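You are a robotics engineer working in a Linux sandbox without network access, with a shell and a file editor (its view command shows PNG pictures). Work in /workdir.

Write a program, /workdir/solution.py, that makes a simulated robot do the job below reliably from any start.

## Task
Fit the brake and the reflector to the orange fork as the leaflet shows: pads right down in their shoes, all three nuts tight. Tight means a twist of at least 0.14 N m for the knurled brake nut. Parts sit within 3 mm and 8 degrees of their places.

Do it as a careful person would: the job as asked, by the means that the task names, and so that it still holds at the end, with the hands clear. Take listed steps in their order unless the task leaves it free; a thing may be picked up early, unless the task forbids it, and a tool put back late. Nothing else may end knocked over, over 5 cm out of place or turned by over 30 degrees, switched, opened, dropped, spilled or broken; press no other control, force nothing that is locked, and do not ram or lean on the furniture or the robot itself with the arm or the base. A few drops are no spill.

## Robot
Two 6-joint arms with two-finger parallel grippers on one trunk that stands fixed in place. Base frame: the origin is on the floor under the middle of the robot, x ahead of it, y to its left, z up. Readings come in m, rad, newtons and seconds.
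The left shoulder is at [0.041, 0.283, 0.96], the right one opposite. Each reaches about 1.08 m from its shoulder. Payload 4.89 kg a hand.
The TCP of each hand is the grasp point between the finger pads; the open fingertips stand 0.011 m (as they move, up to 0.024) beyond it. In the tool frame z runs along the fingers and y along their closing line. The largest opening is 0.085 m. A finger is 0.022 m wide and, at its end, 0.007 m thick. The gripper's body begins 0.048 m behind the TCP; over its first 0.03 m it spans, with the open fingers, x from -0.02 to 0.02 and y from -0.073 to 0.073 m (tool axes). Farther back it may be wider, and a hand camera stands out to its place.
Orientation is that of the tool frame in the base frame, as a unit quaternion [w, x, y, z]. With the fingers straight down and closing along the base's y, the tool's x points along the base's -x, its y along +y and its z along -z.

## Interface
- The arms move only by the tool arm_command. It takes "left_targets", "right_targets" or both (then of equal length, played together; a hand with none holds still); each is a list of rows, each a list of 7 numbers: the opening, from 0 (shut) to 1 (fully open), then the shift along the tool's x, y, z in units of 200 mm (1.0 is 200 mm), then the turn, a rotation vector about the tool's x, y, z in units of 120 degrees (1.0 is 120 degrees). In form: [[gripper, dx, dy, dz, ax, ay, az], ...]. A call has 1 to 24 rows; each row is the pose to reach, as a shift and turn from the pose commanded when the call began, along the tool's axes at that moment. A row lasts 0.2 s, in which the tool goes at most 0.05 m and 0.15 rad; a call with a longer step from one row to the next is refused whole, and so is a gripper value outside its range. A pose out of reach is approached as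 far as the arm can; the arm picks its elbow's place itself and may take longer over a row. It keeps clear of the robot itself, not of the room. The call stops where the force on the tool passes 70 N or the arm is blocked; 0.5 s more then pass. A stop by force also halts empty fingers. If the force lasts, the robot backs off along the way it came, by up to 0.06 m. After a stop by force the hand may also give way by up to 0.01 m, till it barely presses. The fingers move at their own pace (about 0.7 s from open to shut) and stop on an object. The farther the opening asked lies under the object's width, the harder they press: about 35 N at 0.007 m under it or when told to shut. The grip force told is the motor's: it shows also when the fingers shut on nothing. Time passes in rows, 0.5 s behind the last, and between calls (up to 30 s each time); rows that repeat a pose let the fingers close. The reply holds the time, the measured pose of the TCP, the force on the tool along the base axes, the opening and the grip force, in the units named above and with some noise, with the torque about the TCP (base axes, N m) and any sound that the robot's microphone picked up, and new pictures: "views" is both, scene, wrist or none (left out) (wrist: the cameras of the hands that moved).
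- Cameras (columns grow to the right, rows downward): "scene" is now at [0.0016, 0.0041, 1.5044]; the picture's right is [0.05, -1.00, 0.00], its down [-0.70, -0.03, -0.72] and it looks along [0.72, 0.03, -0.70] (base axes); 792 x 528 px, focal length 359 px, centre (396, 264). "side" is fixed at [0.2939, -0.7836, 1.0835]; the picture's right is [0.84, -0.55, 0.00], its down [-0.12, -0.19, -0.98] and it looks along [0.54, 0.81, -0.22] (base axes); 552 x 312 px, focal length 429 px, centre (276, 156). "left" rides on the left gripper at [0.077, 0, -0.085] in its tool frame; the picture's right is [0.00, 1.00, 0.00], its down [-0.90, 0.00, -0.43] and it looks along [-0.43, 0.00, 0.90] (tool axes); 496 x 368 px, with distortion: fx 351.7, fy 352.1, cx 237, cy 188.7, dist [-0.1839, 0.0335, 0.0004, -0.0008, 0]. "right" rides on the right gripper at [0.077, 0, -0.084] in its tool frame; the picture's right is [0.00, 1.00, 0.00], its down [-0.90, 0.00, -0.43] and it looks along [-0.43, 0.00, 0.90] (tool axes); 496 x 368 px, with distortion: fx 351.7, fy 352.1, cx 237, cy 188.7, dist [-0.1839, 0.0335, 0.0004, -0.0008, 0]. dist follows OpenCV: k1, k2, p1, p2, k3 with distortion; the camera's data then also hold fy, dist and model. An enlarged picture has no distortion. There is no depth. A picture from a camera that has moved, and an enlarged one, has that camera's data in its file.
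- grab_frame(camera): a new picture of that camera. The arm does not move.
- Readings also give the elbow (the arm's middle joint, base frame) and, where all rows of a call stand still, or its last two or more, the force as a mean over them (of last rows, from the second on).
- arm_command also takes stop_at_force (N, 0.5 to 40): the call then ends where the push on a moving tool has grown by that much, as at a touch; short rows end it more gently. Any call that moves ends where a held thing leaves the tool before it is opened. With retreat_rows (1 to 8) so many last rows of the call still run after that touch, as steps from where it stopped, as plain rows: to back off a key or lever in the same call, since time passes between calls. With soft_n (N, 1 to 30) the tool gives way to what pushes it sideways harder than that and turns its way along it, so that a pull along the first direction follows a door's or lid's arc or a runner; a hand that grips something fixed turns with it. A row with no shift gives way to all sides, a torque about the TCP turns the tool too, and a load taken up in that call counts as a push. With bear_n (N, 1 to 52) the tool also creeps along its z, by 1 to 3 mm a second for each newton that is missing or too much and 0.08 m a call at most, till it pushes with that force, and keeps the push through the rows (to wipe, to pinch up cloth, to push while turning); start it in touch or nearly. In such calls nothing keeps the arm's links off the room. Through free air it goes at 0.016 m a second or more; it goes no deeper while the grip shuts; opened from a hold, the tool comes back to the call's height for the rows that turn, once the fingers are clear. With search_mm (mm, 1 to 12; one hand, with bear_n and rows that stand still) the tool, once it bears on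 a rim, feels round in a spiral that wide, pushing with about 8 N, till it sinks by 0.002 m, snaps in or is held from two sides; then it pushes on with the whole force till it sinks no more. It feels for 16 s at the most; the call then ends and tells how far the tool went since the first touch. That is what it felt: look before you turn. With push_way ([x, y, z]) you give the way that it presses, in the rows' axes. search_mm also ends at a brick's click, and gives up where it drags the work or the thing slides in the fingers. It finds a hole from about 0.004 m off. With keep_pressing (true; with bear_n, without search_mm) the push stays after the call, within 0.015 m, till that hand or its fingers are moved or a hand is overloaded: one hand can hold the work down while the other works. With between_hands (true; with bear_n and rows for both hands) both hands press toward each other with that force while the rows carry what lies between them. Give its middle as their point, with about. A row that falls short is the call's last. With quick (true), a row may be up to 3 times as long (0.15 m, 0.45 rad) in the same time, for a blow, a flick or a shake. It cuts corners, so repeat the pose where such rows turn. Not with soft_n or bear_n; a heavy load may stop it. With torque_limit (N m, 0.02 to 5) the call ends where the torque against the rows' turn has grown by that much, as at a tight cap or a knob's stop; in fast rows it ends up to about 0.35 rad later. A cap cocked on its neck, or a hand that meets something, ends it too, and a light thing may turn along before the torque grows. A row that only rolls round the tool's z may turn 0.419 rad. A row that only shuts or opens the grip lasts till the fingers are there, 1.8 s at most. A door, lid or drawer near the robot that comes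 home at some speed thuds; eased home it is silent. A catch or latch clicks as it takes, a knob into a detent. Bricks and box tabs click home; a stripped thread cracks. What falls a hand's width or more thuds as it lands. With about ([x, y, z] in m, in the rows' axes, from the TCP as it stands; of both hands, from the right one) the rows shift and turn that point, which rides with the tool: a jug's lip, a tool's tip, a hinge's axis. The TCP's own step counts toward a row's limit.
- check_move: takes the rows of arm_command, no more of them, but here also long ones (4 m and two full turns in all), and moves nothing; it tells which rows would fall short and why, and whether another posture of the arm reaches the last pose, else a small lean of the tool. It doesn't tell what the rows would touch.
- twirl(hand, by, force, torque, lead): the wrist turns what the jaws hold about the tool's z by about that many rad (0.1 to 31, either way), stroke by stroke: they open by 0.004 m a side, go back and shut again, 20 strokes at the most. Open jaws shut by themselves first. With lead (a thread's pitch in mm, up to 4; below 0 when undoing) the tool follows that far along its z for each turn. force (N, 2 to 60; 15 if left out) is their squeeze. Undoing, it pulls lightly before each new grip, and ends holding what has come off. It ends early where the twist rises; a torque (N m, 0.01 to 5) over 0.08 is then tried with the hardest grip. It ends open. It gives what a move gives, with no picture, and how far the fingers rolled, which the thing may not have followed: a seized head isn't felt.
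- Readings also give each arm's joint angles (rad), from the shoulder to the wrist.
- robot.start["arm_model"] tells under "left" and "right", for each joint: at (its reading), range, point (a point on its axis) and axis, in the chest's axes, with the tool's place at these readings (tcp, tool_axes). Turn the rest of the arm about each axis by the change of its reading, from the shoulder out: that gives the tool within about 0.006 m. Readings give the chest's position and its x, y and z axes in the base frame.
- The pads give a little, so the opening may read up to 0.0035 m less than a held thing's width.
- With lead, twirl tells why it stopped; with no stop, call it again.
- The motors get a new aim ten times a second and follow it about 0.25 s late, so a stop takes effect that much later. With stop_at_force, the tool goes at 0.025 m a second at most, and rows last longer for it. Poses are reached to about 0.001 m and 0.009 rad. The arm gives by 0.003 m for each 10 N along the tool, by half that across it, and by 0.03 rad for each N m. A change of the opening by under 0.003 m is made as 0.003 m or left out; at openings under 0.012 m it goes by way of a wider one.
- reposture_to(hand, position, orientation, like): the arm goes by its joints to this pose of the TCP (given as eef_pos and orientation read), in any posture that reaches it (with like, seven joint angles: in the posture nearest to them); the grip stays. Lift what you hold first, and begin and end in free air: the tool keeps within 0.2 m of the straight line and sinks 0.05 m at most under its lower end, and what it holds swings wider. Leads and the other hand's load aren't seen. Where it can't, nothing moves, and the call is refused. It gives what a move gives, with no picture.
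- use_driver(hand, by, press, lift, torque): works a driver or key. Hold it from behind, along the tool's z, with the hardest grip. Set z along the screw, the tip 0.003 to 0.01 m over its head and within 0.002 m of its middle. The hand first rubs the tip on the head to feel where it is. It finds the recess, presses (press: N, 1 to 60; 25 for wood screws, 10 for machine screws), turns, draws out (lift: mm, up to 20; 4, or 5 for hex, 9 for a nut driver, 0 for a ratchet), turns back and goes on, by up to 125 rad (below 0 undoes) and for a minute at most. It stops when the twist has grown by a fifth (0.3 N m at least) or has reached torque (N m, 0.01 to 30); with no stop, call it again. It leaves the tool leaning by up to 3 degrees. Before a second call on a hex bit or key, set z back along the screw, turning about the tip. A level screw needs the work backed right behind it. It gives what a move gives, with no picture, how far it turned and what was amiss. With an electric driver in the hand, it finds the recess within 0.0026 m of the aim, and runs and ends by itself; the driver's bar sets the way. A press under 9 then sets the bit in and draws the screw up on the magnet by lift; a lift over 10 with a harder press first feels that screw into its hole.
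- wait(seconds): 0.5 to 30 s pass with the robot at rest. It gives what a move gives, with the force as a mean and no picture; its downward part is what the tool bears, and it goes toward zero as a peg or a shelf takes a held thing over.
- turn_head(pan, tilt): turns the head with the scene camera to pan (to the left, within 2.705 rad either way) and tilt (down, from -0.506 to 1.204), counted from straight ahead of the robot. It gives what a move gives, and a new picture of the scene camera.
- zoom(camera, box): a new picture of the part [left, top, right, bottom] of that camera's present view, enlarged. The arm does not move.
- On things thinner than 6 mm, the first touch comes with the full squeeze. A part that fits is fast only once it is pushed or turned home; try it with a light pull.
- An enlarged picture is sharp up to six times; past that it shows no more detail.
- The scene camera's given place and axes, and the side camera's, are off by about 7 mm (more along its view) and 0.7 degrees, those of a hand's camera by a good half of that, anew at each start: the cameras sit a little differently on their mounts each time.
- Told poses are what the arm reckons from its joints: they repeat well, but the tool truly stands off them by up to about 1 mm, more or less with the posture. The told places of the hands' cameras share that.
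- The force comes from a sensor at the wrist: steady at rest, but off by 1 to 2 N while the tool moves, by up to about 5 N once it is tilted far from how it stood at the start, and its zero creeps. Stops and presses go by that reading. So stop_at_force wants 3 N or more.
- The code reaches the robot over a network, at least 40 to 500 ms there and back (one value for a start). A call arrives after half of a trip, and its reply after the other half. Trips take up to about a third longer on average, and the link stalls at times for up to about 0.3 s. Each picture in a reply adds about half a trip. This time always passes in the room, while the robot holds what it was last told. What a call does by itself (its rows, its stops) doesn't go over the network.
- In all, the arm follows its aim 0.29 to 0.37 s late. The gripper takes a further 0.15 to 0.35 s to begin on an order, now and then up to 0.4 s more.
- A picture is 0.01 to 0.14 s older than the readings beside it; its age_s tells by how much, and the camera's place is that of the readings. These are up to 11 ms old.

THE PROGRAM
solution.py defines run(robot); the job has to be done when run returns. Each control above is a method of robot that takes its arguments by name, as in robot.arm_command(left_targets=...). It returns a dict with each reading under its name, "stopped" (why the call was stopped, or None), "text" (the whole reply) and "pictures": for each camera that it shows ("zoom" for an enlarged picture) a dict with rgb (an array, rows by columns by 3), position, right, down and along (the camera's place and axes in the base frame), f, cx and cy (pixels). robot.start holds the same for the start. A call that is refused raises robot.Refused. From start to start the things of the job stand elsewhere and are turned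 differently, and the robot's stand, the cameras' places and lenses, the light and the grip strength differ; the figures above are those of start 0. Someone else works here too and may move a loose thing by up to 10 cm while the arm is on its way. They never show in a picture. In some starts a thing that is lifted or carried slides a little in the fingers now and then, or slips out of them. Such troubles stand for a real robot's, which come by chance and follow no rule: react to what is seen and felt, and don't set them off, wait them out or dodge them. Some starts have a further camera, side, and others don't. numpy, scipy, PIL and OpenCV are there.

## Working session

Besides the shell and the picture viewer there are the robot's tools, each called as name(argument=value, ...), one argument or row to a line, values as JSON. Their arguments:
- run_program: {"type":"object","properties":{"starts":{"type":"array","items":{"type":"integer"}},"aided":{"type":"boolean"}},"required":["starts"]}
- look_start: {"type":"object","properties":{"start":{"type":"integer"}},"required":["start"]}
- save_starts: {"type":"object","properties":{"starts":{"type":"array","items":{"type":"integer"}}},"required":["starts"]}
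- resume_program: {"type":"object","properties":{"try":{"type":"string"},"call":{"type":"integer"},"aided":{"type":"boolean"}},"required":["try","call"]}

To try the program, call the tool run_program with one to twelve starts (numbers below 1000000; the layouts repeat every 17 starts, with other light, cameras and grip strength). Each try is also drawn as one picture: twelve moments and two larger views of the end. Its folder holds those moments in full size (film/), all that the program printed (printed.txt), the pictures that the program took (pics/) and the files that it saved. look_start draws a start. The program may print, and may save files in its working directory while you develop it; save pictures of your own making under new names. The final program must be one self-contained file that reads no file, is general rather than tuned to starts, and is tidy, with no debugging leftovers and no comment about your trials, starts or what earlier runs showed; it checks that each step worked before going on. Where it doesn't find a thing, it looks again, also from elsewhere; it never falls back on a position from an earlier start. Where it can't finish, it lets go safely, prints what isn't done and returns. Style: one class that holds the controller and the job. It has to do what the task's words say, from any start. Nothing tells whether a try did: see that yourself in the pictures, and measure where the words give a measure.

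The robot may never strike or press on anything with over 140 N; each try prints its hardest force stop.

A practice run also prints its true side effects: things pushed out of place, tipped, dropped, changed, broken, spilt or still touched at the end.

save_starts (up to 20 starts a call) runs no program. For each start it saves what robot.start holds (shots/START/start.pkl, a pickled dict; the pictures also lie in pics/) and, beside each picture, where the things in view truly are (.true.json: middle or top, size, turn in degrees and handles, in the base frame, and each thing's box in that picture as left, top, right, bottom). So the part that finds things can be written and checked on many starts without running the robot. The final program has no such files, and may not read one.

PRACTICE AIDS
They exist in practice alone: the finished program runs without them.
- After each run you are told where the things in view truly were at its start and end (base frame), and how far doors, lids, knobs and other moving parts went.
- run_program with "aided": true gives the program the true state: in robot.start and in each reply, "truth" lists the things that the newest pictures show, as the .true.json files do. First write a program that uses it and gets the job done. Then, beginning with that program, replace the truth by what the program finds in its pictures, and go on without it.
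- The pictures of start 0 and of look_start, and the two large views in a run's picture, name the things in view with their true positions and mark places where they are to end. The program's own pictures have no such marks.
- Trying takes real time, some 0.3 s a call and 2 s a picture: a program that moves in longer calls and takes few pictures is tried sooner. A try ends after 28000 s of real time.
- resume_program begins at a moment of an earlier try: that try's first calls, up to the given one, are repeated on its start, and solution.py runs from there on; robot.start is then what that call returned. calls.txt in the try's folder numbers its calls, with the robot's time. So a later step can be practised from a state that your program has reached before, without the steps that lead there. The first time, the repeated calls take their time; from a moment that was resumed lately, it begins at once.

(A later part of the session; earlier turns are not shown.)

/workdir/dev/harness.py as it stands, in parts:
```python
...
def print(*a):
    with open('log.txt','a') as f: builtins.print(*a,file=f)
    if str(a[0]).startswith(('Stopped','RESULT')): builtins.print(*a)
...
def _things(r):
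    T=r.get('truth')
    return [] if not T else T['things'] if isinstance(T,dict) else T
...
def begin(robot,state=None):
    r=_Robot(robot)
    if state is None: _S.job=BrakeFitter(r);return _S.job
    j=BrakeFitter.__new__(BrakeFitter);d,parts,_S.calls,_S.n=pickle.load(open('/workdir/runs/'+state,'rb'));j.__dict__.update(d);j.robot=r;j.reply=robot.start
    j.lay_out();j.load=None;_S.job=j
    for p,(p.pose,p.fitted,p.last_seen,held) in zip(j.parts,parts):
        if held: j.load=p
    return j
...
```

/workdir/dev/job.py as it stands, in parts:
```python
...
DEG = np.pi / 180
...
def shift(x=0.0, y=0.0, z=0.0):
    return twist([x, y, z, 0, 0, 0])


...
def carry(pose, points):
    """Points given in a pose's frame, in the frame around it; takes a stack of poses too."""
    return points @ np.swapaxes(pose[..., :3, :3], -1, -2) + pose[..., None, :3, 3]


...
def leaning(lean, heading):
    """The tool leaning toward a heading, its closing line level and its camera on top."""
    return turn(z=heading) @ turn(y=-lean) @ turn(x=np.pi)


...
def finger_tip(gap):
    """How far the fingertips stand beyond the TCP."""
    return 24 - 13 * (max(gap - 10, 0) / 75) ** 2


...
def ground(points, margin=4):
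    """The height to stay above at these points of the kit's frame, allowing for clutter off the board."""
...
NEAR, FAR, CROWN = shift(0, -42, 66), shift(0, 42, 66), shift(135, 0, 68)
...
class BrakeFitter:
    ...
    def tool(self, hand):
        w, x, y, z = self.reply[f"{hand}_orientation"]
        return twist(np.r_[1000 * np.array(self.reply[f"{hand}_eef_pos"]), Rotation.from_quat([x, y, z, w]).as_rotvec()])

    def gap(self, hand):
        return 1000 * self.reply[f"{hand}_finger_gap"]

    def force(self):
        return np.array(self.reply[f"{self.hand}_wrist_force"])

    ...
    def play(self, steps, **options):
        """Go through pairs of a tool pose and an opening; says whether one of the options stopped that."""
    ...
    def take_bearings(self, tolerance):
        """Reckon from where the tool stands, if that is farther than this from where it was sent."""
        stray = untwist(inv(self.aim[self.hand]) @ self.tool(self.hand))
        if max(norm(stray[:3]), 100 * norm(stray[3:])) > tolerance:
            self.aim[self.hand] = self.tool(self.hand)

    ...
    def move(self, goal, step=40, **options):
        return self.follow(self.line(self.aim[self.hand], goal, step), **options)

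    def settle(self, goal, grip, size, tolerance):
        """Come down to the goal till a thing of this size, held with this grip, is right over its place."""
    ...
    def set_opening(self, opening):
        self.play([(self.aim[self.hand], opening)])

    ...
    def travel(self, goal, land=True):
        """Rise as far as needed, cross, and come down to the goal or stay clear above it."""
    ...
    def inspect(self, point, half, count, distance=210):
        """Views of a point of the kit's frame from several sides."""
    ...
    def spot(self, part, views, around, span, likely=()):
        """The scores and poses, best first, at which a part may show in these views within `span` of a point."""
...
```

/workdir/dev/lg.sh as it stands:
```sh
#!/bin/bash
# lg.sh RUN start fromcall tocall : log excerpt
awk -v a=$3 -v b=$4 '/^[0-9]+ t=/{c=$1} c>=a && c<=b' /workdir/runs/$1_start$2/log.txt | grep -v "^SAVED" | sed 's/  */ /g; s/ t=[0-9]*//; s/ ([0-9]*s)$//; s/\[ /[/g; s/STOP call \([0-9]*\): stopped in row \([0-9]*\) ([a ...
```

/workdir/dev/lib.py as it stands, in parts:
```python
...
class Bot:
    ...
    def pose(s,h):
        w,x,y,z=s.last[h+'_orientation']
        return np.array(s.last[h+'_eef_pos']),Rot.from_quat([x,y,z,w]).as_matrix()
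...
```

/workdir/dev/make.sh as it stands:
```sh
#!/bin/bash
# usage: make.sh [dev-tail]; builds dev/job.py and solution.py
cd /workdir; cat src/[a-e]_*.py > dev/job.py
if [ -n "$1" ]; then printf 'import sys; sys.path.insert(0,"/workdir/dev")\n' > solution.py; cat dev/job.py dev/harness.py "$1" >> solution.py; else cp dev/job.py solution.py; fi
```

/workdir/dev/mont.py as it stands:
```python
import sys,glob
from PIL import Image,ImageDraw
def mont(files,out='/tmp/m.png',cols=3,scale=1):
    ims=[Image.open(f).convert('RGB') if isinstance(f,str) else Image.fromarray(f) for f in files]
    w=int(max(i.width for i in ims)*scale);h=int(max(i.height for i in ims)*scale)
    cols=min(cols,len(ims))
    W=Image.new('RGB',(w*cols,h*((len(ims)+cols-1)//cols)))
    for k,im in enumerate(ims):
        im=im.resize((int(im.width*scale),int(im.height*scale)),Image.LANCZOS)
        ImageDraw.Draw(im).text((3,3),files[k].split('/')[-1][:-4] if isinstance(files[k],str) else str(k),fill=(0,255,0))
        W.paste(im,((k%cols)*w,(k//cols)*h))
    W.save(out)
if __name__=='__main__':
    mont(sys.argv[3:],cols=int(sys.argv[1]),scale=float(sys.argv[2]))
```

View /tmp/m.png

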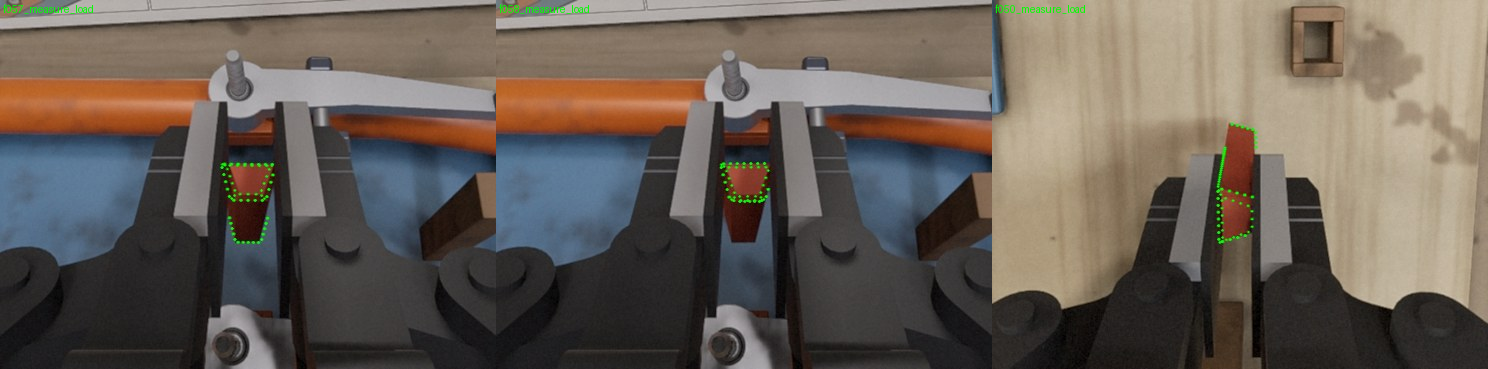

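```bash
cd /workdir; dev/lg.sh 028 67 157 300 | grep -v measure_loose | grep -v "check_seat q=0.[12]" | cut -c1-150; cat dev/slides.py
```

```text
157 check_seat cradle arm: off [-0.5 -0.5 0.2 -0.8 2.1 0.2] gap 70.4 F [1.5 -0.7 -1.2]
157 put_on cradle arm: gap 70.4 F [1.5 -0.7 -1.2]
157 route pad: cost 2.01 left w7.9 seat clamp arm g[-1. 0 67.] [lean 52 az 90 camz 0.8 spare 163][lean 50 az -89 camz 0.8 spare 31]
 fit050 come_to q=0.72 [0.9 0.6 -0.3 -0.2 -0.2 -0.9] err [0.7 0.6 -0.1] dyaw -1 tilt 0/0
 fit051 come_to q=0.61 [-0.6 0 0. 0 0 0.1] err [0.7 0 -0.1] dyaw -1 tilt 0/0
169 take pad: gap 7.6 F [-1.3 -0.5 0.7]
170 slide : False gap 7.6 F [-1.3 -0.6 0.1] h 29.3
 fit052 measure_load q=0.40 [0.9 0.3 0 0 0.3 0.1] err [-1.2 -0.8 -0.6] dyaw 0 tilt 2/1
 fit053 measure_load q=0.52 [1.5 1.1 0 0.1 -4.3 1.5] err [-3.5 -1.2 -0.2] dyaw -1 tilt 7/1
 fit054 measure_base q=0.80 [-0.3 0.1 0.6 0 0 -0.3] err [0.7 -1. 0.6] dyaw 0 tilt 3/3
184 line_up : gap 7.6 F [3. -0.1 0.2]
 STOP 185 r13 force
185 slide : True gap 7.6 F [3.1 -0.6 0.4] h 48.0
193 bear_down : False gap 7.6 F [2.3 1. 10.4]
193 insert : False gap 7.6 F [2.3 1. 10.4] h 47.3
194 slide : False gap 7.6 F [2.8 0 -0.5] h 52.6
 fit055 measure_load q=0.34 [-0.2 0.1 0 0.1 -0.2 0.4] err [-1.5 -0.3 0 ] dyaw -0 tilt 3/1
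 fit056 measure_load q=0.59 [1. 0.6 0 -0.1 -8.8 1.9] err [-5.8 -0.5 1. ] dyaw -2 tilt 11/1
 fit057 measure_base q=0.79 [0.4 -0.4 -0.5 0 0 0.8] err [0.8 -1.4 0.1] dyaw -0 tilt 3/3
201 line_up : gap 7.6 F [3.5 -0.2 0.2]
 STOP 202 r12 force
202 slide : True gap 7.6 F [2.9 -0.6 1.3] h 48.7
210 bear_down : False gap 7.6 F [3.6 -0.6 10.3]
210 insert : False gap 7.6 F [3.6 -0.6 10.3] h 48.0
211 slide : False gap 7.6 F [3.3 0.2 -0.1] h 52.8
 fit058 measure_load q=0.52 [0.2 0.4 0 0 -0.3 0.2] err [-6.6 -1.9 0.1] dyaw -2 tilt 3/10
 fit059 measure_load q=0.54 [0.2 0.5 0 0.2 -0.4 0 ] err [-6.6 -1.8 0.2] dyaw -2 tilt 3/10
 fit060 measure_base q=0.76 [-0.3 0 -0.2 0 0. -0.1] err [0.9 -1.7 0 ] dyaw -0 tilt 3/3
218 line_up : gap 7.6 F [3. 0 -0.3]
 STOP 219 r12 force
219 slide : True gap 7.6 F [3.4 -0.9 1.1] h 48.8
227 bear_down : False gap 7.6 F [2.4 -0.2 11.3]
227 insert : False gap 7.6 F [2.4 -0.2 11.3] h 48.4
228 slide : False gap 7.6 F [3. -0.3 -0.7] h 52.6
 fit061 measure_load q=0.57 [0.1 -0.3 0 0 -0.2 0.4] err [-6.8 -1. -0.3] dyaw -2 tilt 3/11
 fit062 measure_load q=0.59 [0.3 -0.3 0 -0.1 -1.4 0.5] err [-7.4 -1.1 -0.2] dyaw -3 tilt 4/11
 fit063 measure_base q=0.76 [0.4 0 0.6 0 0 0.5] err [0.7 -1.2 0.6] dyaw 0 tilt 3/3
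236 line_up : gap 7.6 F [3.2 -0.4 -0.1]
 STOP 237 r12 force
237 slide : True gap 7.6 F [3.5 -0.8 1.1] h 48.4
245 bear_down : False gap 7.6 F [3.4 -0.1 11.5]
245 insert : False gap 7.6 F [3.4 -0.1 11.5] h 47.4
246 slide : False gap 7.6 F [3.7 -0.4 0.3] h 52.7
 fit064 measure_load q=0.51 [-0.1 -0.3 0 0 -0.7 -0.2] err [-6.9 -1.3 0.1] dyaw -2 tilt 3/12
 fit065 measure_load q=0.52 [-0.1 -0.3 0 0.2 -0.8 -0.6] err [-6.9 -1.3 0.2] dyaw -1 tilt 3/12
 fit066 measure_base q=0.72 [0.4 -0.5 -1. 0 0. 0.8] err [0.9 -1.6 -0.4] dyaw -0 tilt 3/3
251 TROUBLE in line_up: the pad has slid too far in the fingers
 fit067 find_kit q=0.54 [-10.3 0.8 0.1 0 0 1.2] 
 fit068 find_kit q=0.57 [0.2 0.5 -0.4 0 0. 0 ] 
258 find_kit : gap 7.6 F [2.4 -0.2 0.6]
 fit069 measure_load q=0.48 [-0.3 0 0 -0.1 -0.1 -0.2] err [4.4 1. -13.1] dyaw -3 tilt 1/10
 fit070 measure_load q=0.64 [2.9 0.2 0 0.6 8.4 -1.4] err [-3.8 0.9 -11.2] dyaw -1 tilt 8/10
 fit071 measure_base q=0.45 [0.6 -0.2 0 0 0 0 ] 
270 line_up : gap 7.6 F [-1.5 0.1 -0.2]
 STOP 272 r3 force
272 slide : True gap 7.6 F [-0.8 -0.1 1.4] h 4.9
276 bear_down : False gap 7.6 F [-2.6 0 7.9]
276 insert : True gap 7.6 F [-2.6 0 7.9] h 4.8
 fit072 measure_base q=0.50 [-1.6 0.1 0.2 0 0 0. ] 
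282 TROUBLE in check_seat: the pad is not where it should be
 fit077 find_kit q=0.54 [-7.8 3.7 0.2 0 0 -0.1] 
 fit078 find_kit q=0.58 [0.2 -0.2 -0.3 0 0. 0.2] 
292 find_kit : gap 85.3 F [3.1 0 0.5]
292 recover : gap 85.3 F [3.1 0 0.5]
298 spot pad: 2 found gap 85.3 F [2.5 -0.4 -1.1]
import re,sys,glob,numpy as np
for f in sorted(glob.glob(f'/workdir/runs/{sys.argv[1]}_start*/log.txt'),key=lambda f:int(re.search(r'start(\d+)',f)[1])):
    out=[];name='';best=None
    for l in open(f):
        m=re.search(r'route (.*?): cost',l)
        if m: name=m[1][:5]
        m=re.search(r'measure_load q=(\S+) \[(.*)\]',l)
        if m:
            c=(float(m[1]),np.array(m[2].split(),float))
            if best is None or c[0]>best[0]+.04: best=c
        elif best is not None:
            if name!='boost' and (np.linalg.norm(best[1][:3])>1.8 or np.linalg.norm(best[1][3:])>2.5 or best[0]<.5): out.append(f'{name} {best[0]} {best[1].tolist()}'.replace(', ',' '))
            best=None
    print(re.search(r'start(\d+)',f)[1],'; '.join(out)[:420])
```

```bash
cd /workdir; python3 dev/mont.py 3 1 runs/028_start67/f052*.jpg runs/028_start67/f053*.jpg runs/028_start67/f056*.jpg
```

```text
(no output)
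```

View /tmp/m.png

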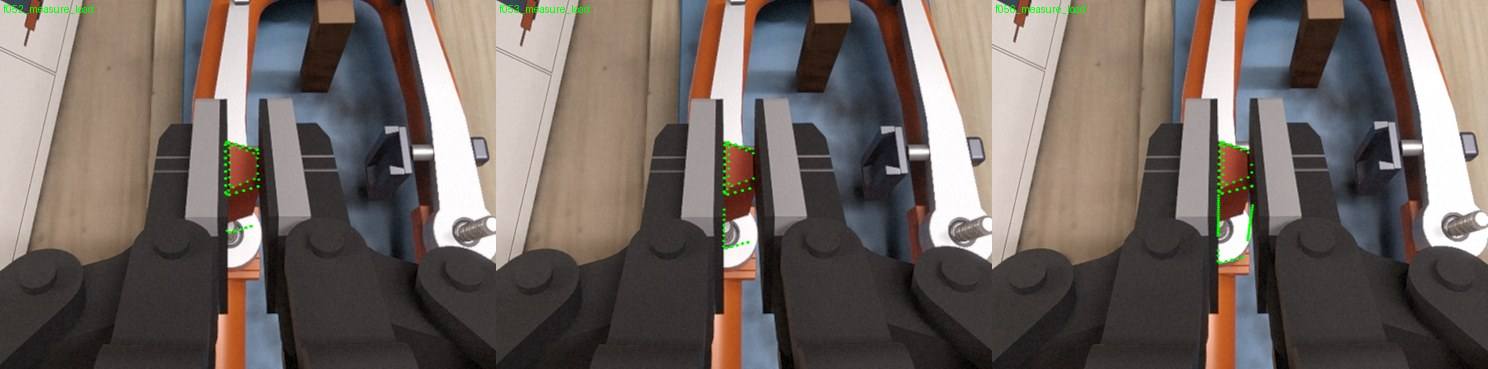

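```bash
cd /workdir; python3 dev/slides.py 028; python3 dev/slides.py 025; echo; dev/lg.sh 028 67 878 990 | grep -v measure_loose | grep -v "check_seat q=0.[12]" | cut -c1-150
```

```text
878 check_seat nut: off [-0.5 0.3 0.2 0.1 0.2 0 ] gap 70.4 F [0.9 -0.4 -0.6]
878 screw nut: True gap 70.4 F [0.9 -0.4 -0.6]
878 put_on nut: gap 70.4 F [0.9 -0.4 -0.6]
878 route reflector: cost 1.29 right w52 seat fork g[36. 0 7.] [lean 38 az 90 camz 0.6 spare 50][lean 38 az 90 camz 0.6 spare 13]
 fit205 come_to q=0.61 [0.9 1.9 0.7 0.4 -0.7 0.3] err [0.1 0 0.1] dyaw 0 tilt 1/0
 fit206 come_to q=0.61 [0. 0 0 0 0. 0.] err [0.1 0 0.1] dyaw 0 tilt 1/0
889 take reflector: gap 51.9 F [0.4 0.4 0.6]
 STOP 890 r4 held
890 TROUBLE in slide: the reflector is not where it should be
 fit207 find_kit q=0.39 [-9.3 1.7 0.5 0 0 1.5] 
 fit208 find_kit q=0.47 [-0.4 0.4 0.3 0 0 0 ] 
896 find_kit : gap 84.8 F [1.1 1.5 0.9]
896 recover : gap 84.8 F [1.1 1.5 0.9]
902 spot reflector: 2 found gap 84.8 F [0.1 0.6 -0.1]
902 spot reflector: 0 found gap 84.8 F [0.1 0.6 -0.1]
902 confirm reflector: False gap 84.8 F [0.1 0.6 -0.1]
902 spot reflector: 0 found gap 84.8 F [0.1 0.6 -0.1]
902 confirm reflector: False gap 84.8 F [0.1 0.6 -0.1]
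908 spot reflector: 1 found gap 84.8 F [-0.1 1. 0.6]
908 spot reflector: 0 found gap 84.8 F [-0.1 1. 0.6]
908 confirm reflector: False gap 84.8 F [-0.1 1. 0.6]
914 spot reflector: 2 found gap 84.8 F [0.6 0.1 0 ]
914 spot reflector: 0 found gap 84.8 F [0.6 0.1 0 ]
914 confirm reflector: False gap 84.8 F [0.6 0.1 0 ]
914 spot reflector: 0 found gap 84.8 F [0.6 0.1 0 ]
914 confirm reflector: False gap 84.8 F [0.6 0.1 0 ]
916 spot reflector: 3 found gap 84.8 F [0.2 1.6 0 ]
916 spot reflector: 0 found gap 84.8 F [0.2 1.6 0 ]
916 confirm reflector: False gap 84.8 F [0.2 1.6 0 ]
916 spot reflector: 0 found gap 84.8 F [0.2 1.6 0 ]
916 confirm reflector: False gap 84.8 F [0.2 1.6 0 ]
916 spot reflector: 0 found gap 84.8 F [0.2 1.6 0 ]
916 confirm reflector: False gap 84.8 F [0.2 1.6 0 ]
922 spot reflector: 2 found gap 84.8 F [0. 1.8 0.5]
922 spot reflector: 0 found gap 84.8 F [0. 1.8 0.5]
922 confirm reflector: False gap 84.8 F [0. 1.8 0.5]
922 spot reflector: 0 found gap 84.8 F [0. 1.8 0.5]
922 confirm reflector: False gap 84.8 F [0. 1.8 0.5]
928 spot reflector: 0 found gap 84.8 F [-0.4 0.9 -0.2]
934 spot reflector: 0 found gap 84.8 F [0. 0.5 -0.1]
940 spot reflector: 1 found gap 84.8 F [-0.5 1.4 0.8]
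942 spot reflector: 5 found gap 84.8 F [0.3 0.3 0.4]
942 confirm reflector: True gap 84.8 F [0.3 0.3 0.4]
942 search reflector: gap 84.8 F [0.3 0.3 0.4]
942 route reflector: cost 3.39 right w36 seat board g[46. 13. 13.] [lean 60 az 1 camz 0.9 spare 78][lean 30 az 45 camz -0.5 spare 286]
 fit325 come_to q=0.24 [0.2 0.3 -0.3 1. -0.7 0 ] err [-333.4 -99.2 22.1] dyaw -4 tilt 91/14
948 TROUBLE in take: the reflector is not where it should be
 fit326 find_kit q=0.39 [-8.8 1.8 -0.4 0 0 1.1] 
 fit327 find_kit q=0.50 [-0.2 0.4 -0.2 0 0 0 ] 
956 find_kit : gap 84.8 F [-0.3 1.4 -0.4]
956 recover : gap 84.8 F [-0.3 1.4 -0.4]
963 spot reflector: 6 found gap 85.3 F [2.8 -1.3 -1.1]
969 spot reflector: 3 found gap 85.3 F [2.1 -0.5 1.7]
969 confirm reflector: False gap 85.3 F [2.1 -0.5 1.7]
971 spot reflector: 3 found gap 85.3 F [1.9 -0.7 1.7]
971 confirm reflector: True gap 85.3 F [1.9 -0.7 1.7]
971 search reflector: gap 85.3 F [1.9 -0.7 1.7]
971 route reflector: NONE
 fit370 find_kit q=0.45 [-28.6 1.6 0.9 0 0 0.5] 
 fit371 find_kit q=0.57 [0.2 -0.6 -0.9 0 0 0.3] 
979 find_kit : gap 85.3 F [1.6 -0.7 1.8]
979 recover : gap 85.3 F [1.6 -0.7 1.8]
985 spot reflector: 0 found gap 85.3 F [3.3 -1.2 -1.2]Traceback (most recent call last):
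  File "/workdir/dev/slides.py", line 9, in <module>
    c=(float(m[1]),np.array(m[2].split(),float))
                   ~~~~~~~~^^^^^^^^^^^^^^^^^^^^
ValueError: could not convert string to float: '-0.1]'
Traceback (most recent call last):
  File "/workdir/dev/slides.py", line 9, in <module>
    c=(float(m[1]),np.array(m[2].split(),float))
                   ~~~~~~~~^^^^^^^^^^^^^^^^^^^^
ValueError: could not convert string to float: '-0.2]'
```

```bash
cd /workdir; sed -i 's/\\\[(\.\*)\\\]/\\[(.*?)\\]/' dev/slides.py; python3 dev/slides.py 028; python3 dev/slides.py 025;  ls runs/028_start67/pics | awk -F_ '$1>=890 && $1<=916'; dev/lg.sh 028 67 896 896 | grep measure_loose | cut -c1-130 | head -20; python3 dev/mont.py 3 1 runs/028_start67/pics/{898,900,902}_zoom.png
```

```text
21 pad 0.41 [-0.1 0.2 -0.0 0.0 0.9 0.1]; pad 0.45 [-0.0 -0.2 0.1 0.0 -1.1 -0.6]; refle 0.47 [0.4 0.5 0.3 0.2 1.5 0.2]
22 
25 clamp 0.64 [0.6 0.2 0.6 0.1 6.1 -0.6]; cradl 0.61 [-0.0 -0.8 0.5 0.1 -2.5 -0.3]
27 clamp 0.67 [0.4 -0.7 -0.7 0.0 -5.6 -0.0]; cradl 0.66 [0.3 0.5 0.0 0.6 -2.6 -0.1]
30 sleev 0.8 [-0.3 0.9 0.0 0.1 -0.3 -5.7]
32 
46 
48 pad 0.43 [0.0 -0.2 0.0 0.0 0.6 -6.6]; pad 0.37 [0.5 0.5 0.0 -0.1 0.3 -6.2]; pad 0.41 [0.1 0.6 0.0 -0.0 -0.2 -7.1]; pad 0.4 [0.5 0.5 0.0 -0.1 -0.2 -8.5]; pad 0.36 [-0.1 -0.2 0.0 0.0 -0.1 -0.5]; pad 0.33 [-0.2 0.1 0.0 -0.0 -0.0 -0.4]; pad 0.5 [1.8 0.5 -0.0 -0.0 -1.1 -11.0]; pad 0.48 [0.1 0.2 0.0 -0.0 -0.1 -0.5]; pad 0.37 [-0.6 0.5 -0.0 -0.2 -0.7 -0.9]; pad 0.33 [0.2 -0.3 -0.0 0.1 0.2 0.6]; pad 0.43 [0.9 1.4 -0.0 0.4 -9
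53 pad 0.45 [0.1 -0.2 0.0 -0.0 0.5 -0.3]
67 pad 0.52 [1.5 1.1 0.0 0.1 -4.3 1.5]; pad 0.59 [1.0 0.6 -0.0 -0.1 -8.8 1.9]; pad 0.64 [2.9 0.2 -0.0 0.6 8.4 -1.4]
79 pad 0.57 [-1.7 0.9 0.0 -0.3 12.0 -0.7]
179 pad 0.44 [-0.1 -0.2 -0.0 -0.0 -0.3 -0.8]
17 refle 0.65 [-0.4 0.9 0.7 -0.3 -3.1 0.5]
33 refle 0.46 [-1.6 -1.0 -0.0 0.5 0.3 -0.3]
35 clamp 0.6 [0.5 0.2 0.1 0.2 -2.6 -0.5]
53 nut 0.54 [-0.5 -0.0 0.0 -0.3 22.4 3.3]; nut 0.73 [-2.1 0.1 0.1 -0.1 22.0 -0.1]
71 
89 
107 
125 nut 0.81 [3.6 -0.3 -0.2 -0.0 -11.3 0.1]
143 
179 
197 
215 clamp 0.67 [0.1 0.4 1.0 0.6 -6.2 -0.4]; clamp 0.66 [0.2 0.4 0.3 -0.2 -2.6 0.0]; clamp 0.57 [-2.6 0.7 0.5 0.0 -1.0 -0.2]
 fit209 measure_loose q=0.15 [3.3 1.7 -0.8 -0.9 1.2 -2.4] err [0.8 -32.8 19. ] dyaw -7 tilt 1/14
 fit210 measure_loose q=0.15 [0.1 0 -0.1 0 0 0.2] err [0.8 -32.8 19. ] dyaw -7 tilt 0/14
 fit211 measure_loose q=0.58 [0.7 0.8 -1.6 5.3 5.7 1.8] err [-0.5 -1.2 -9. ] dyaw 1 tilt 162/14
 fit212 measure_loose q=0.55 [0.6 0.1 -2.4 0 0 0.7] err [-0.7 -0.5 -10.3] dyaw 1 tilt 180/14
 fit213 measure_loose q=0.60 [-0.6 -0.8 2.1 -0.5 -1.3 -0.8] err [0.9 -0.9 -0.7] dyaw -0 tilt 11/14
 fit214 measure_loose q=0.52 [0.6 0 -0.3 0 0. 1. ] err [0.9 -0.6 -0.5] dyaw 1 tilt 0/14
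 fit215 measure_loose q=0.55 [0.4 -1.1 -1.4 4.1 7. 0.6] err [1.8 -0.6 -3. ] dyaw 1 tilt 170/14
 fit216 measure_loose q=0.50 [0.1 -0.3 -0.3 0 0 0.7] err [1.8 -0.8 -0.6] dyaw 2 tilt 180/14
 fit217 measure_loose q=0.58 [-0.9 -0.3 2.9 -2.2 5.4 -1.2] err [0.1 -0.7 -3.7] dyaw -0 tilt 6/14
 fit218 measure_loose q=0.55 [0.6 0.4 -2.5 0 0 0.9] err [-0.3 -0.3 -5.6] dyaw 1 tilt 0/14
 fit219 measure_loose q=0.54 [-0.6 2.2 -3.8 -3.7 -1.5 -0.8] err [-0.6 -0.2 -10.8] dyaw 1 tilt 176/14
 fit220 measure_loose q=0.52 [-0.1 0.1 -2.5 0 0 0.1] err [-0.7 -0.4 -12.2] dyaw 1 tilt 180/14
 fit221 measure_loose q=0.49 [0.7 -0.1 -2. 3.6 2.3 1.5] err [1.2 -0.3 0 ] dyaw -1 tilt 151/14
 fit222 measure_loose q=0.50 [0.6 -0.5 -0.2 0 0 1.7] err [1.8 -1. 1.8] dyaw 2 tilt 180/14Traceback (most recent call last):
  File "/workdir/dev/mont.py", line 14, in <module>
    mont(sys.argv[3:],cols=int(sys.argv[1]),scale=float(sys.argv[2]))
    ~~~~^^^^^^^^^^^^^^^^^^^^^^^^^^^^^^^^^^^^^^^^^^^^^^^^^^^^^^^^^^^^^
  File "/workdir/dev/mont.py", line 4, in mont
    ims=[Image.open(f).convert('RGB') if isinstance(f,str) else Image.fromarray(f) for f in files]
         ~~~~~~~~~~^^^
    fp = builtins.open(filename, "rb")
FileNotFoundError: [Errno 2] No such file or directory: 'runs/028_start67/pics/898_zoom.png'
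```

View /tmp/m.png

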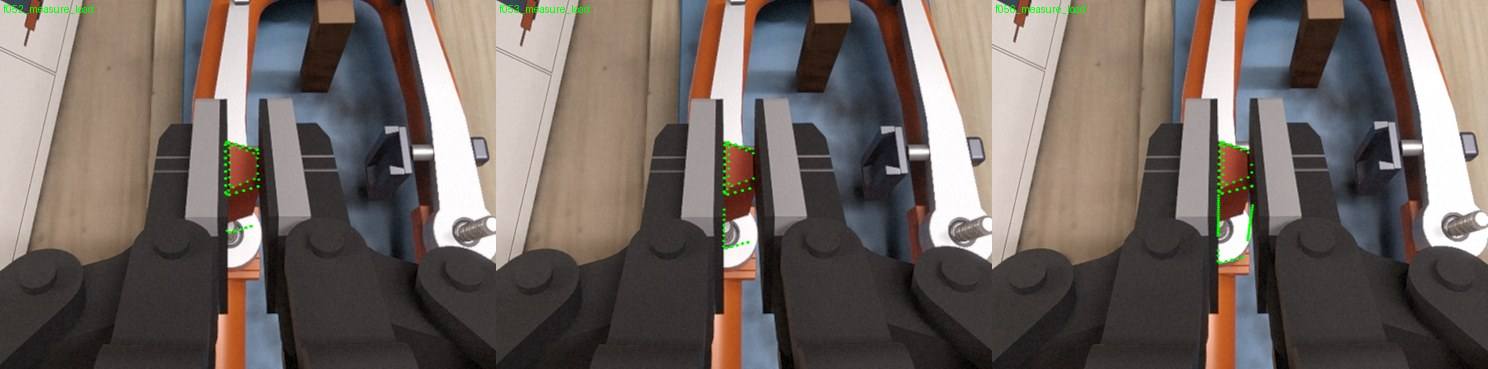

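```bash
cd /workdir; ls runs/028_start67/pics | grep -c png; ls runs/028_start67/pics | sort -n | tail -2; dev/lg.sh 028 179 292 470 | grep -v measure_loose | grep -v "find_kit" | grep -v "0 found"| cut -c1-150
```

```text
419
1471_scene.json
1471_scene.png
292 check_seat washer: off [0.4 0.1 1.2 -0.1 0 0. ] gap 69.9 F [-1.3 0.9 -1.2]
292 put_on washer: gap 69.9 F [-1.3 0.9 -1.2]
292 route washer: cost 0.49 left w18 seat fork g[0 4. 6.] [lean 30 az 15 camz 0.5 spare 212][lean 30 az -75 camz 0.5 spare 71]
 fit082 come_to q=0.89 [0. -0.2 -1.2 0 0 0 ] err [1. -0.3 -0.2] tilt 0/0
 fit083 come_to q=0.83 [-0.1 -0.1 0 0 0 0 ] err [1.1 -0.4 -0.2] tilt 0/0
304 take washer: gap 17.2 F [-0.4 1.3 -1.4]
305 slide : False gap 17.2 F [-0.6 0.3 -1.6] h 21.4
 STOP 307 r18 held
307 TROUBLE in line_up: the washer is not where it should be
315 recover : gap 84.8 F [-1.6 0.4 -1. ]
321 spot washer: 2 found gap 84.8 F [-2. -0.3 -0.4]
327 spot washer: 1 found gap 84.8 F [-0.8 2.1 -1.8]
327 confirm washer: True gap 84.8 F [-0.8 2.1 -1.8]
327 search washer: gap 84.8 F [-0.8 2.1 -1.8]
327 route washer: cost 5.95 left w18 seat fork g[0 6. 11.] [lean 30 az -5 camz 0.5 spare 156][lean 30 az -90 camz 0.5 spare 42]
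 fit118 come_to q=0.82 [-0.1 0 -0.2 0 0 0 ] err [0. -0.5 0.2] tilt 0/180
 fit119 come_to q=0.79 [-0.1 -0.2 0 0 0 0 ] err [0.2 -0.6 0.2] tilt 0/180
 STOP 338 r9 force
339 take washer: gap 0.0 F [-0.5 1.1 2. ]
 STOP 340 r4 held
340 TROUBLE in slide: the washer is not where it should be
350 recover : gap 84.8 F [-1.3 1.5 -0.4]
356 spot washer: 2 found gap 84.8 F [-2.2 0 0. ]
362 spot washer: 1 found gap 84.8 F [-2. 1.5 -2.1]
362 confirm washer: True gap 84.8 F [-2. 1.5 -2.1]
362 search washer: gap 84.8 F [-2. 1.5 -2.1]
362 route washer: cost 6.74 left w18 seat peg g[0 -10. 7.] [lean 0 az 123 camz 0.0 spare 55][lean 0 az 123 camz 0.0 spare 164]
 fit150 come_to q=0.87 [0.1 0.2 0.1 0 0 0 ] err [0.8 0 0.3] tilt 0/180
 fit151 come_to q=0.83 [0.1 0 0 0 0 0 ] err [0.8 0 0.3] tilt 0/180
 STOP 372 r9 force
 STOP 373 r1 held
373 TROUBLE in take: stopped in row 1 (left hand): the held thing left the tool; the commanded pose is now the measured one
382 recover : gap 85.3 F [-1.9 1. -1.2]
382 route washer: cost 7.04 left w18 seat fork g[0 3. 12.] [lean 45 az -1 camz 0.7 spare 177][lean 45 az -82 camz 0.7 spare 83]
 fit154 come_to q=0.84 [2.2 -8.1 -0.4 0 0 0.2] err [1. 0.2 -0.4] tilt 0/180
 fit155 come_to q=0.80 [0. -0.1 0 0 0 0 ] err [1.2 0.2 -0.4] tilt 0/180
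 STOP 393 r9 force
 STOP 394 r1 held
394 TROUBLE in take: stopped in row 1 (left hand): the held thing left the tool; the commanded pose is now the measured one
404 recover : gap 84.8 F [-1.6 0.5 -1.4]
404 route washer: cost 7.68 left w18 seat peg g[0 -10. 7.] [lean 0 az -133 camz 0.0 spare 51][lean 0 az 107 camz 0.0 spare 163]
 fit158 come_to q=0.87 [-0.1 0.4 1. 0 0 -0.1] err [0.8 0.2 0.5] tilt 0/180
 fit159 come_to q=0.82 [0.2 0 0 0. 0 0 ] err [0.8 0.4 0.5] tilt 0/180
 STOP 414 r9 force
415 take washer: gap 0.0 F [-2.9 -1.1 4.5]
 STOP 416 r3 held
416 TROUBLE in slide: the washer is not where it should be
425 recover : gap 85.3 F [-2.1 0.4 -0.9]
431 spot washer: 2 found gap 85.3 F [-2.6 -0.6 0.2]
435 spot washer: 1 found gap 85.3 F [-1.7 1.5 -1.5]
435 confirm washer: True gap 85.3 F [-1.7 1.5 -1.5]
435 search washer: gap 85.3 F [-1.7 1.5 -1.5]
435 route washer: cost 7.96 left w18 seat fork g[0 3. 12.] [lean 45 az -2 camz 0.7 spare 173][lean 45 az -67 camz 0.7 spare 116]
 fit190 come_to q=0.87 [0. -0.1 -0.2 0 0 -0.1] err [0.1 -0.5 -0.2] tilt 0/180
 fit191 come_to q=0.79 [-0.1 0.1 0 0 0 0 ] err [0 -0.6 -0.2] tilt 0/180
 STOP 446 r9 force
447 take washer: gap 0.0 F [-0.9 0.4 1.9]
 STOP 448 r3 held
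448 TROUBLE in slide: the washer is not where it should be
458 recover : gap 85.3 F [-1.8 0 -1.1]
464 spot washer: 1 found gap 85.3 F [-2. 0 -0.1]
468 spot washer: 1 found gap 85.3 F [-1.6 2.7 -1.8]
468 confirm washer: True gap 85.3 F [-1.6 2.7 -1.8]
468 search washer: gap 85.3 F [-1.6 2.7 -1.8]
468 route washer: cost 8.66 left w18 seat fork g[0 1. 13.] [lean 52 az -1 camz 0.8 spare 174][lean 52 az -67 camz 0.8 spare 127]
 fit222 come_to q=0.86 [0.1 -0.1 -0.1 0 0 0 ] err [0.9 -0.3 -0.1] tilt 0/180
 fit223 come_to q=0.79 [-0.1 0.1 0 0 0 0 ] err [0.9 -0.5 -0.1] tilt 0/180
 STOP 479 r9 force
```

```bash
cd /workdir; sed -n 322,330p runs/028_start179/calls.txt | cut -c1-120; cat > dev/w1.py <<'E'
def washer(j):
    r=j.robot.grab_frame(camera=j.hand)
    T=[t for t in _things(r) if 'washer' in t['name'] and not(abs(t['centre'][0]-.977)<.005 and t['centre'][2]>.81)]
    return (carry(inv(j.kit),1000*np.array([T[0]['centre']]))[0],T[0].get('tilt')) if T else (None,None)
def trial(j,w,lean,across,press,opening,az=0,**kw):
    j.opening[j.hand]=70
    views=j.inspect(w.pose[:3,3],35,3,170)
    S=j.spot(w,views,w.pose[:3,3],20,[w.pose])
    if not S: print('lost',washer(j));return False
    w.pose=shift(*S[0][1][:2,3],ground(S[0][1][:3,3],0));t0=washer(j)
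    L=leaning(lean*DEG,az*DEG);tool=shift(*(j.kit@w.pose)[:3,3])@L@shift(across,0,-finger_tip(18))
    j.travel(shift(z=40)@tool);j.set_opening(24)
    j.settle(shift(z=12)@tool,inv(tool)@j.kit@w.pose,0,.5);idle=j.force()
    j.move(shift(z=-16)@j.aim[j.hand],1,stop_at_force=3);z0=(j.tool(j.hand)-tool)[2,3];f0=(j.force()-idle)[2]
    if press>0: j.play([(j.aim[j.hand],24)]*4,bear_n=press)
    if press<0: j.move(shift(z=-press)@j.aim[j.hand])
    j.take_bearings(.5);z1=(j.tool(j.hand)-tool)[2,3];f1=(j.force()-idle)[2];roll=np.degrees(j.tool(j.hand)[2,1])
    try: j.play([(j.aim[j.hand],opening)],**kw)
    except RuntimeError as e: print(e)
    j.take_bearings(.5);g=[j.gap(j.hand)];z2=(j.tool(j.hand)-tool)[2,3];f2=(j.force()-idle)[2];gf=j.reply[j.hand+'_grasp_force'];here=j.aim[j.hand]
    try:
        j.move(shift(z=15)@here,5);g.append(j.gap(j.hand));t1=washer(j)
        if g[-1]>10:
            j.move(shift(-60,0,100)@here);j.move(shift(z=10)@here);g.append(j.gap(j.hand));j.move(shift(z=3)@here,3)
    except RuntimeError as e: t1=washer(j);g.append(-1)
    print(f'RESULT lean {lean} ac {across} press {press} op {opening} {kw}: roll {roll:.1f} z {z0:.1f} {z1:.1f} {z2:.1f} F {f0:.1f} {f1:.1f} {f2:.1f} gaps',np.round(g,1),gf,np.round(t0[0]),t1[0] if t1[0] is None else np.round(t1[0]-t0[0]),t1[1])
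    try: j.set_opening(26)
    except RuntimeError: j.set_opening(26)
    j.move(shift(z=40)@j.aim[j.hand]);return True
def run(robot):
    j=begin(robot,'028_start179/state292.pkl');j.hand='left';j.take_bearings(0);j.opening['left']=85
    w=j.washers[1];j.washers[0].pose=FAR@shift(z=16);p=washer(j)[0];print('RESULT',p);w.pose=shift(*p[:2],p[2]-1)
    for a,k in (((0,0,0,0),{}),((0,0,0,16),{}),((0,0,6,0),{}),((0,0,6,16),{}),((0,0,0,0),dict(bear_n=6)),((0,0,14,0),{}),((0,0,-1,16),{}),((0,0,-1,0),{}),((8,-5,3,0),{}),((15,-7,3,0),{})):
        if not trial(j,w,*a,**k): break
E
dev/make.sh dev/w1.py
```

```text
322 715.9 s arm_command
323 716.2 s zoom
324 719.3 s arm_command
325 719.7 s zoom
326 723.7 s arm_command
327 724.1 s zoom
328 733.3 s arm_command
329 733.7 s zoom
330 735.9 s arm_command
```

resume_program(
  try="028_start179",
  call=326,
  aided=true,
)

```text
start 179: the program ran to its end; ended at 1262 s after 225 calls; force stops 0; side effects: none; picture: runs/029_start179/film.png
truly, at the start (base frame, m): cradle brake arm middle [0.722, 0.312, 0.743], turned -12.0 degrees; clamp brake arm middle [0.72, -0.15, 0.741], turned -66.0 degrees; brake pad middle [0.76, 0.18, 0.769], turned -90.0 degrees; boss washer middle [0.75, 0.08, 0.752], turned -90.0 degrees; booster sleeve middle [0.805, 0.08, 0.757], turned -90.0 degrees; brake pad middle [0.76, 0.135, 0.769], turned -90.0 degrees; boss washer middle [0.75, 0.032, 0.752], turned -90.0 degrees; booster sleeve middle [0.805, 0.032, 0.757], turned -90.0 degrees; brake booster middle [0.935, 0.359, 0.753], turned -90.0 degrees; white reflector middle [0.935, -0.343, 0.754], turned -90.0 degrees; knurled brake nut middle [0.775, -0.035, 0.756], turned -90.0 degrees; knurled brake nut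 middle [0.775, -0.085, 0.756], turned -90.0 degrees; knurled brake nut middle [0.775, -0.135, 0.756], turned -90.0 degrees
truly, at the end (base frame, m): cradle brake arm middle [0.897, -0.033, 0.794], turned -90.0 degrees; clamp brake arm middle [0.975, -0.03, 0.796], turned -88.0 degrees; brake pad middle [0.954, -0.016, 0.802], turned 92.0 degrees; booster sleeve middle [0.805, 0.08, 0.757], turned -90.0 degrees; brake pad middle [0.916, -0.015, 0.802], turned -90.0 degrees; boss washer middle [0.851, 0.047, 0.74], turned 105.0 degrees; booster sleeve middle [0.805, 0.032, 0.757], turned -90.0 degrees; brake booster middle [0.935, 0.359, 0.753], turned -90.0 degrees; white reflector middle [0.935, -0.343, 0.754], turned -90.0 degrees; knurled brake nut middle [0.775, -0.035, 0.756], turned -90.0 degrees; knurled brake nut middle [0.775, -0.085, 0.756], turned -90.0 degrees; knurled brake nut middle [0.775, -0.135, 0.756], turned -90.0 degrees; brake board middle [0.86, 0.015, 0.759], turned -90.0 degrees; fork jig middle [0.935, 0.012, 0.793], turned -90.0 degrees; leaflet middle [1.191, 0.051, 0.863], turned -82.0 degrees
RESULT [-35.74 -83.68   0.05]
RESULT lean 0 ac 0 press 0 op 0 {}: roll 0.1 z -0.6 -0.6 1.3 F 1.1 1.1 3.9 gaps [ 0. -1.] 12.4 [-36. -84.   0.] [-1.  0.  0.] 180
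RESULT lean 0 ac 0 press 0 op 16 {}: roll 0.0 z -0.7 -0.7 0.1 F 0.8 0.8 2.2 gaps [17.2 16.4 16. ] 1.8 [-37. -84.   0.] [ 1. -0. -0.] 180
RESULT lean 0 ac 0 press 6 op 0 {}: roll 0.0 z -0.8 -0.8 -0.5 F 0.8 7.8 8.2 gaps [17.6 -1. ] 21.3 [-36. -84.   0.] [0. 0. 0.] 180
RESULT lean 0 ac 0 press 6 op 16 {}: roll 0.0 z -0.7 -0.8 -0.5 F 0.9 6.2 8.0 gaps [17.6 -1. ] 2.2 [-36. -84.   0.] [0. 0. 0.] 180
RESULT lean 0 ac 0 press 0 op 0 {'bear_n': 6}: roll -0.1 z -0.5 -0.5 1.3 F 0.1 0.1 5.4 gaps [ 0. -1.] 11.7 [-36. -84.   0.] [0. 0. 0.] 180
RESULT lean 0 ac 0 press 14 op 0 {}: roll 0.0 z -0.6 -0.7 1.3 F 0.1 13.9 15.7 gaps [ 0. -1.] 2.3 [-36. -84.   0.] [ 1. -0. -0.] 180
RESULT lean 0 ac 0 press -1 op 16 {}: roll -0.2 z -0.7 0.4 1.2 F 0.2 -0.4 1.9 gaps [16. 16. 16.] 0.2 [-35. -84.   0.] [ 1. -0. -0.] 180
RESULT lean 0 ac 0 press -1 op 0 {}: roll -0.0 z -0.7 0.2 1.4 F 0.6 -0.2 2.4 gaps [ 0. -1.] 12.2 [-34. -84.   0.] [0. 0. 0.] 180
RESULT lean 8 ac -5 press 3 op 0 {}: roll -0.0 z 1.6 1.6 2.1 F -0.6 4.5 6.9 gaps [ 0. -1.] 11.5 [-34. -84.   0.] [ 1. -0. -0.] 180
RESULT lean 15 ac -7 press 3 op 0 {}: roll 0.0 z 4.1 4.1 4.1 F 1.1 4.7 4.6 gaps [ 0. -1.] 12.5 [-33. -84.   0.] [0. 0. 0.] 180
```

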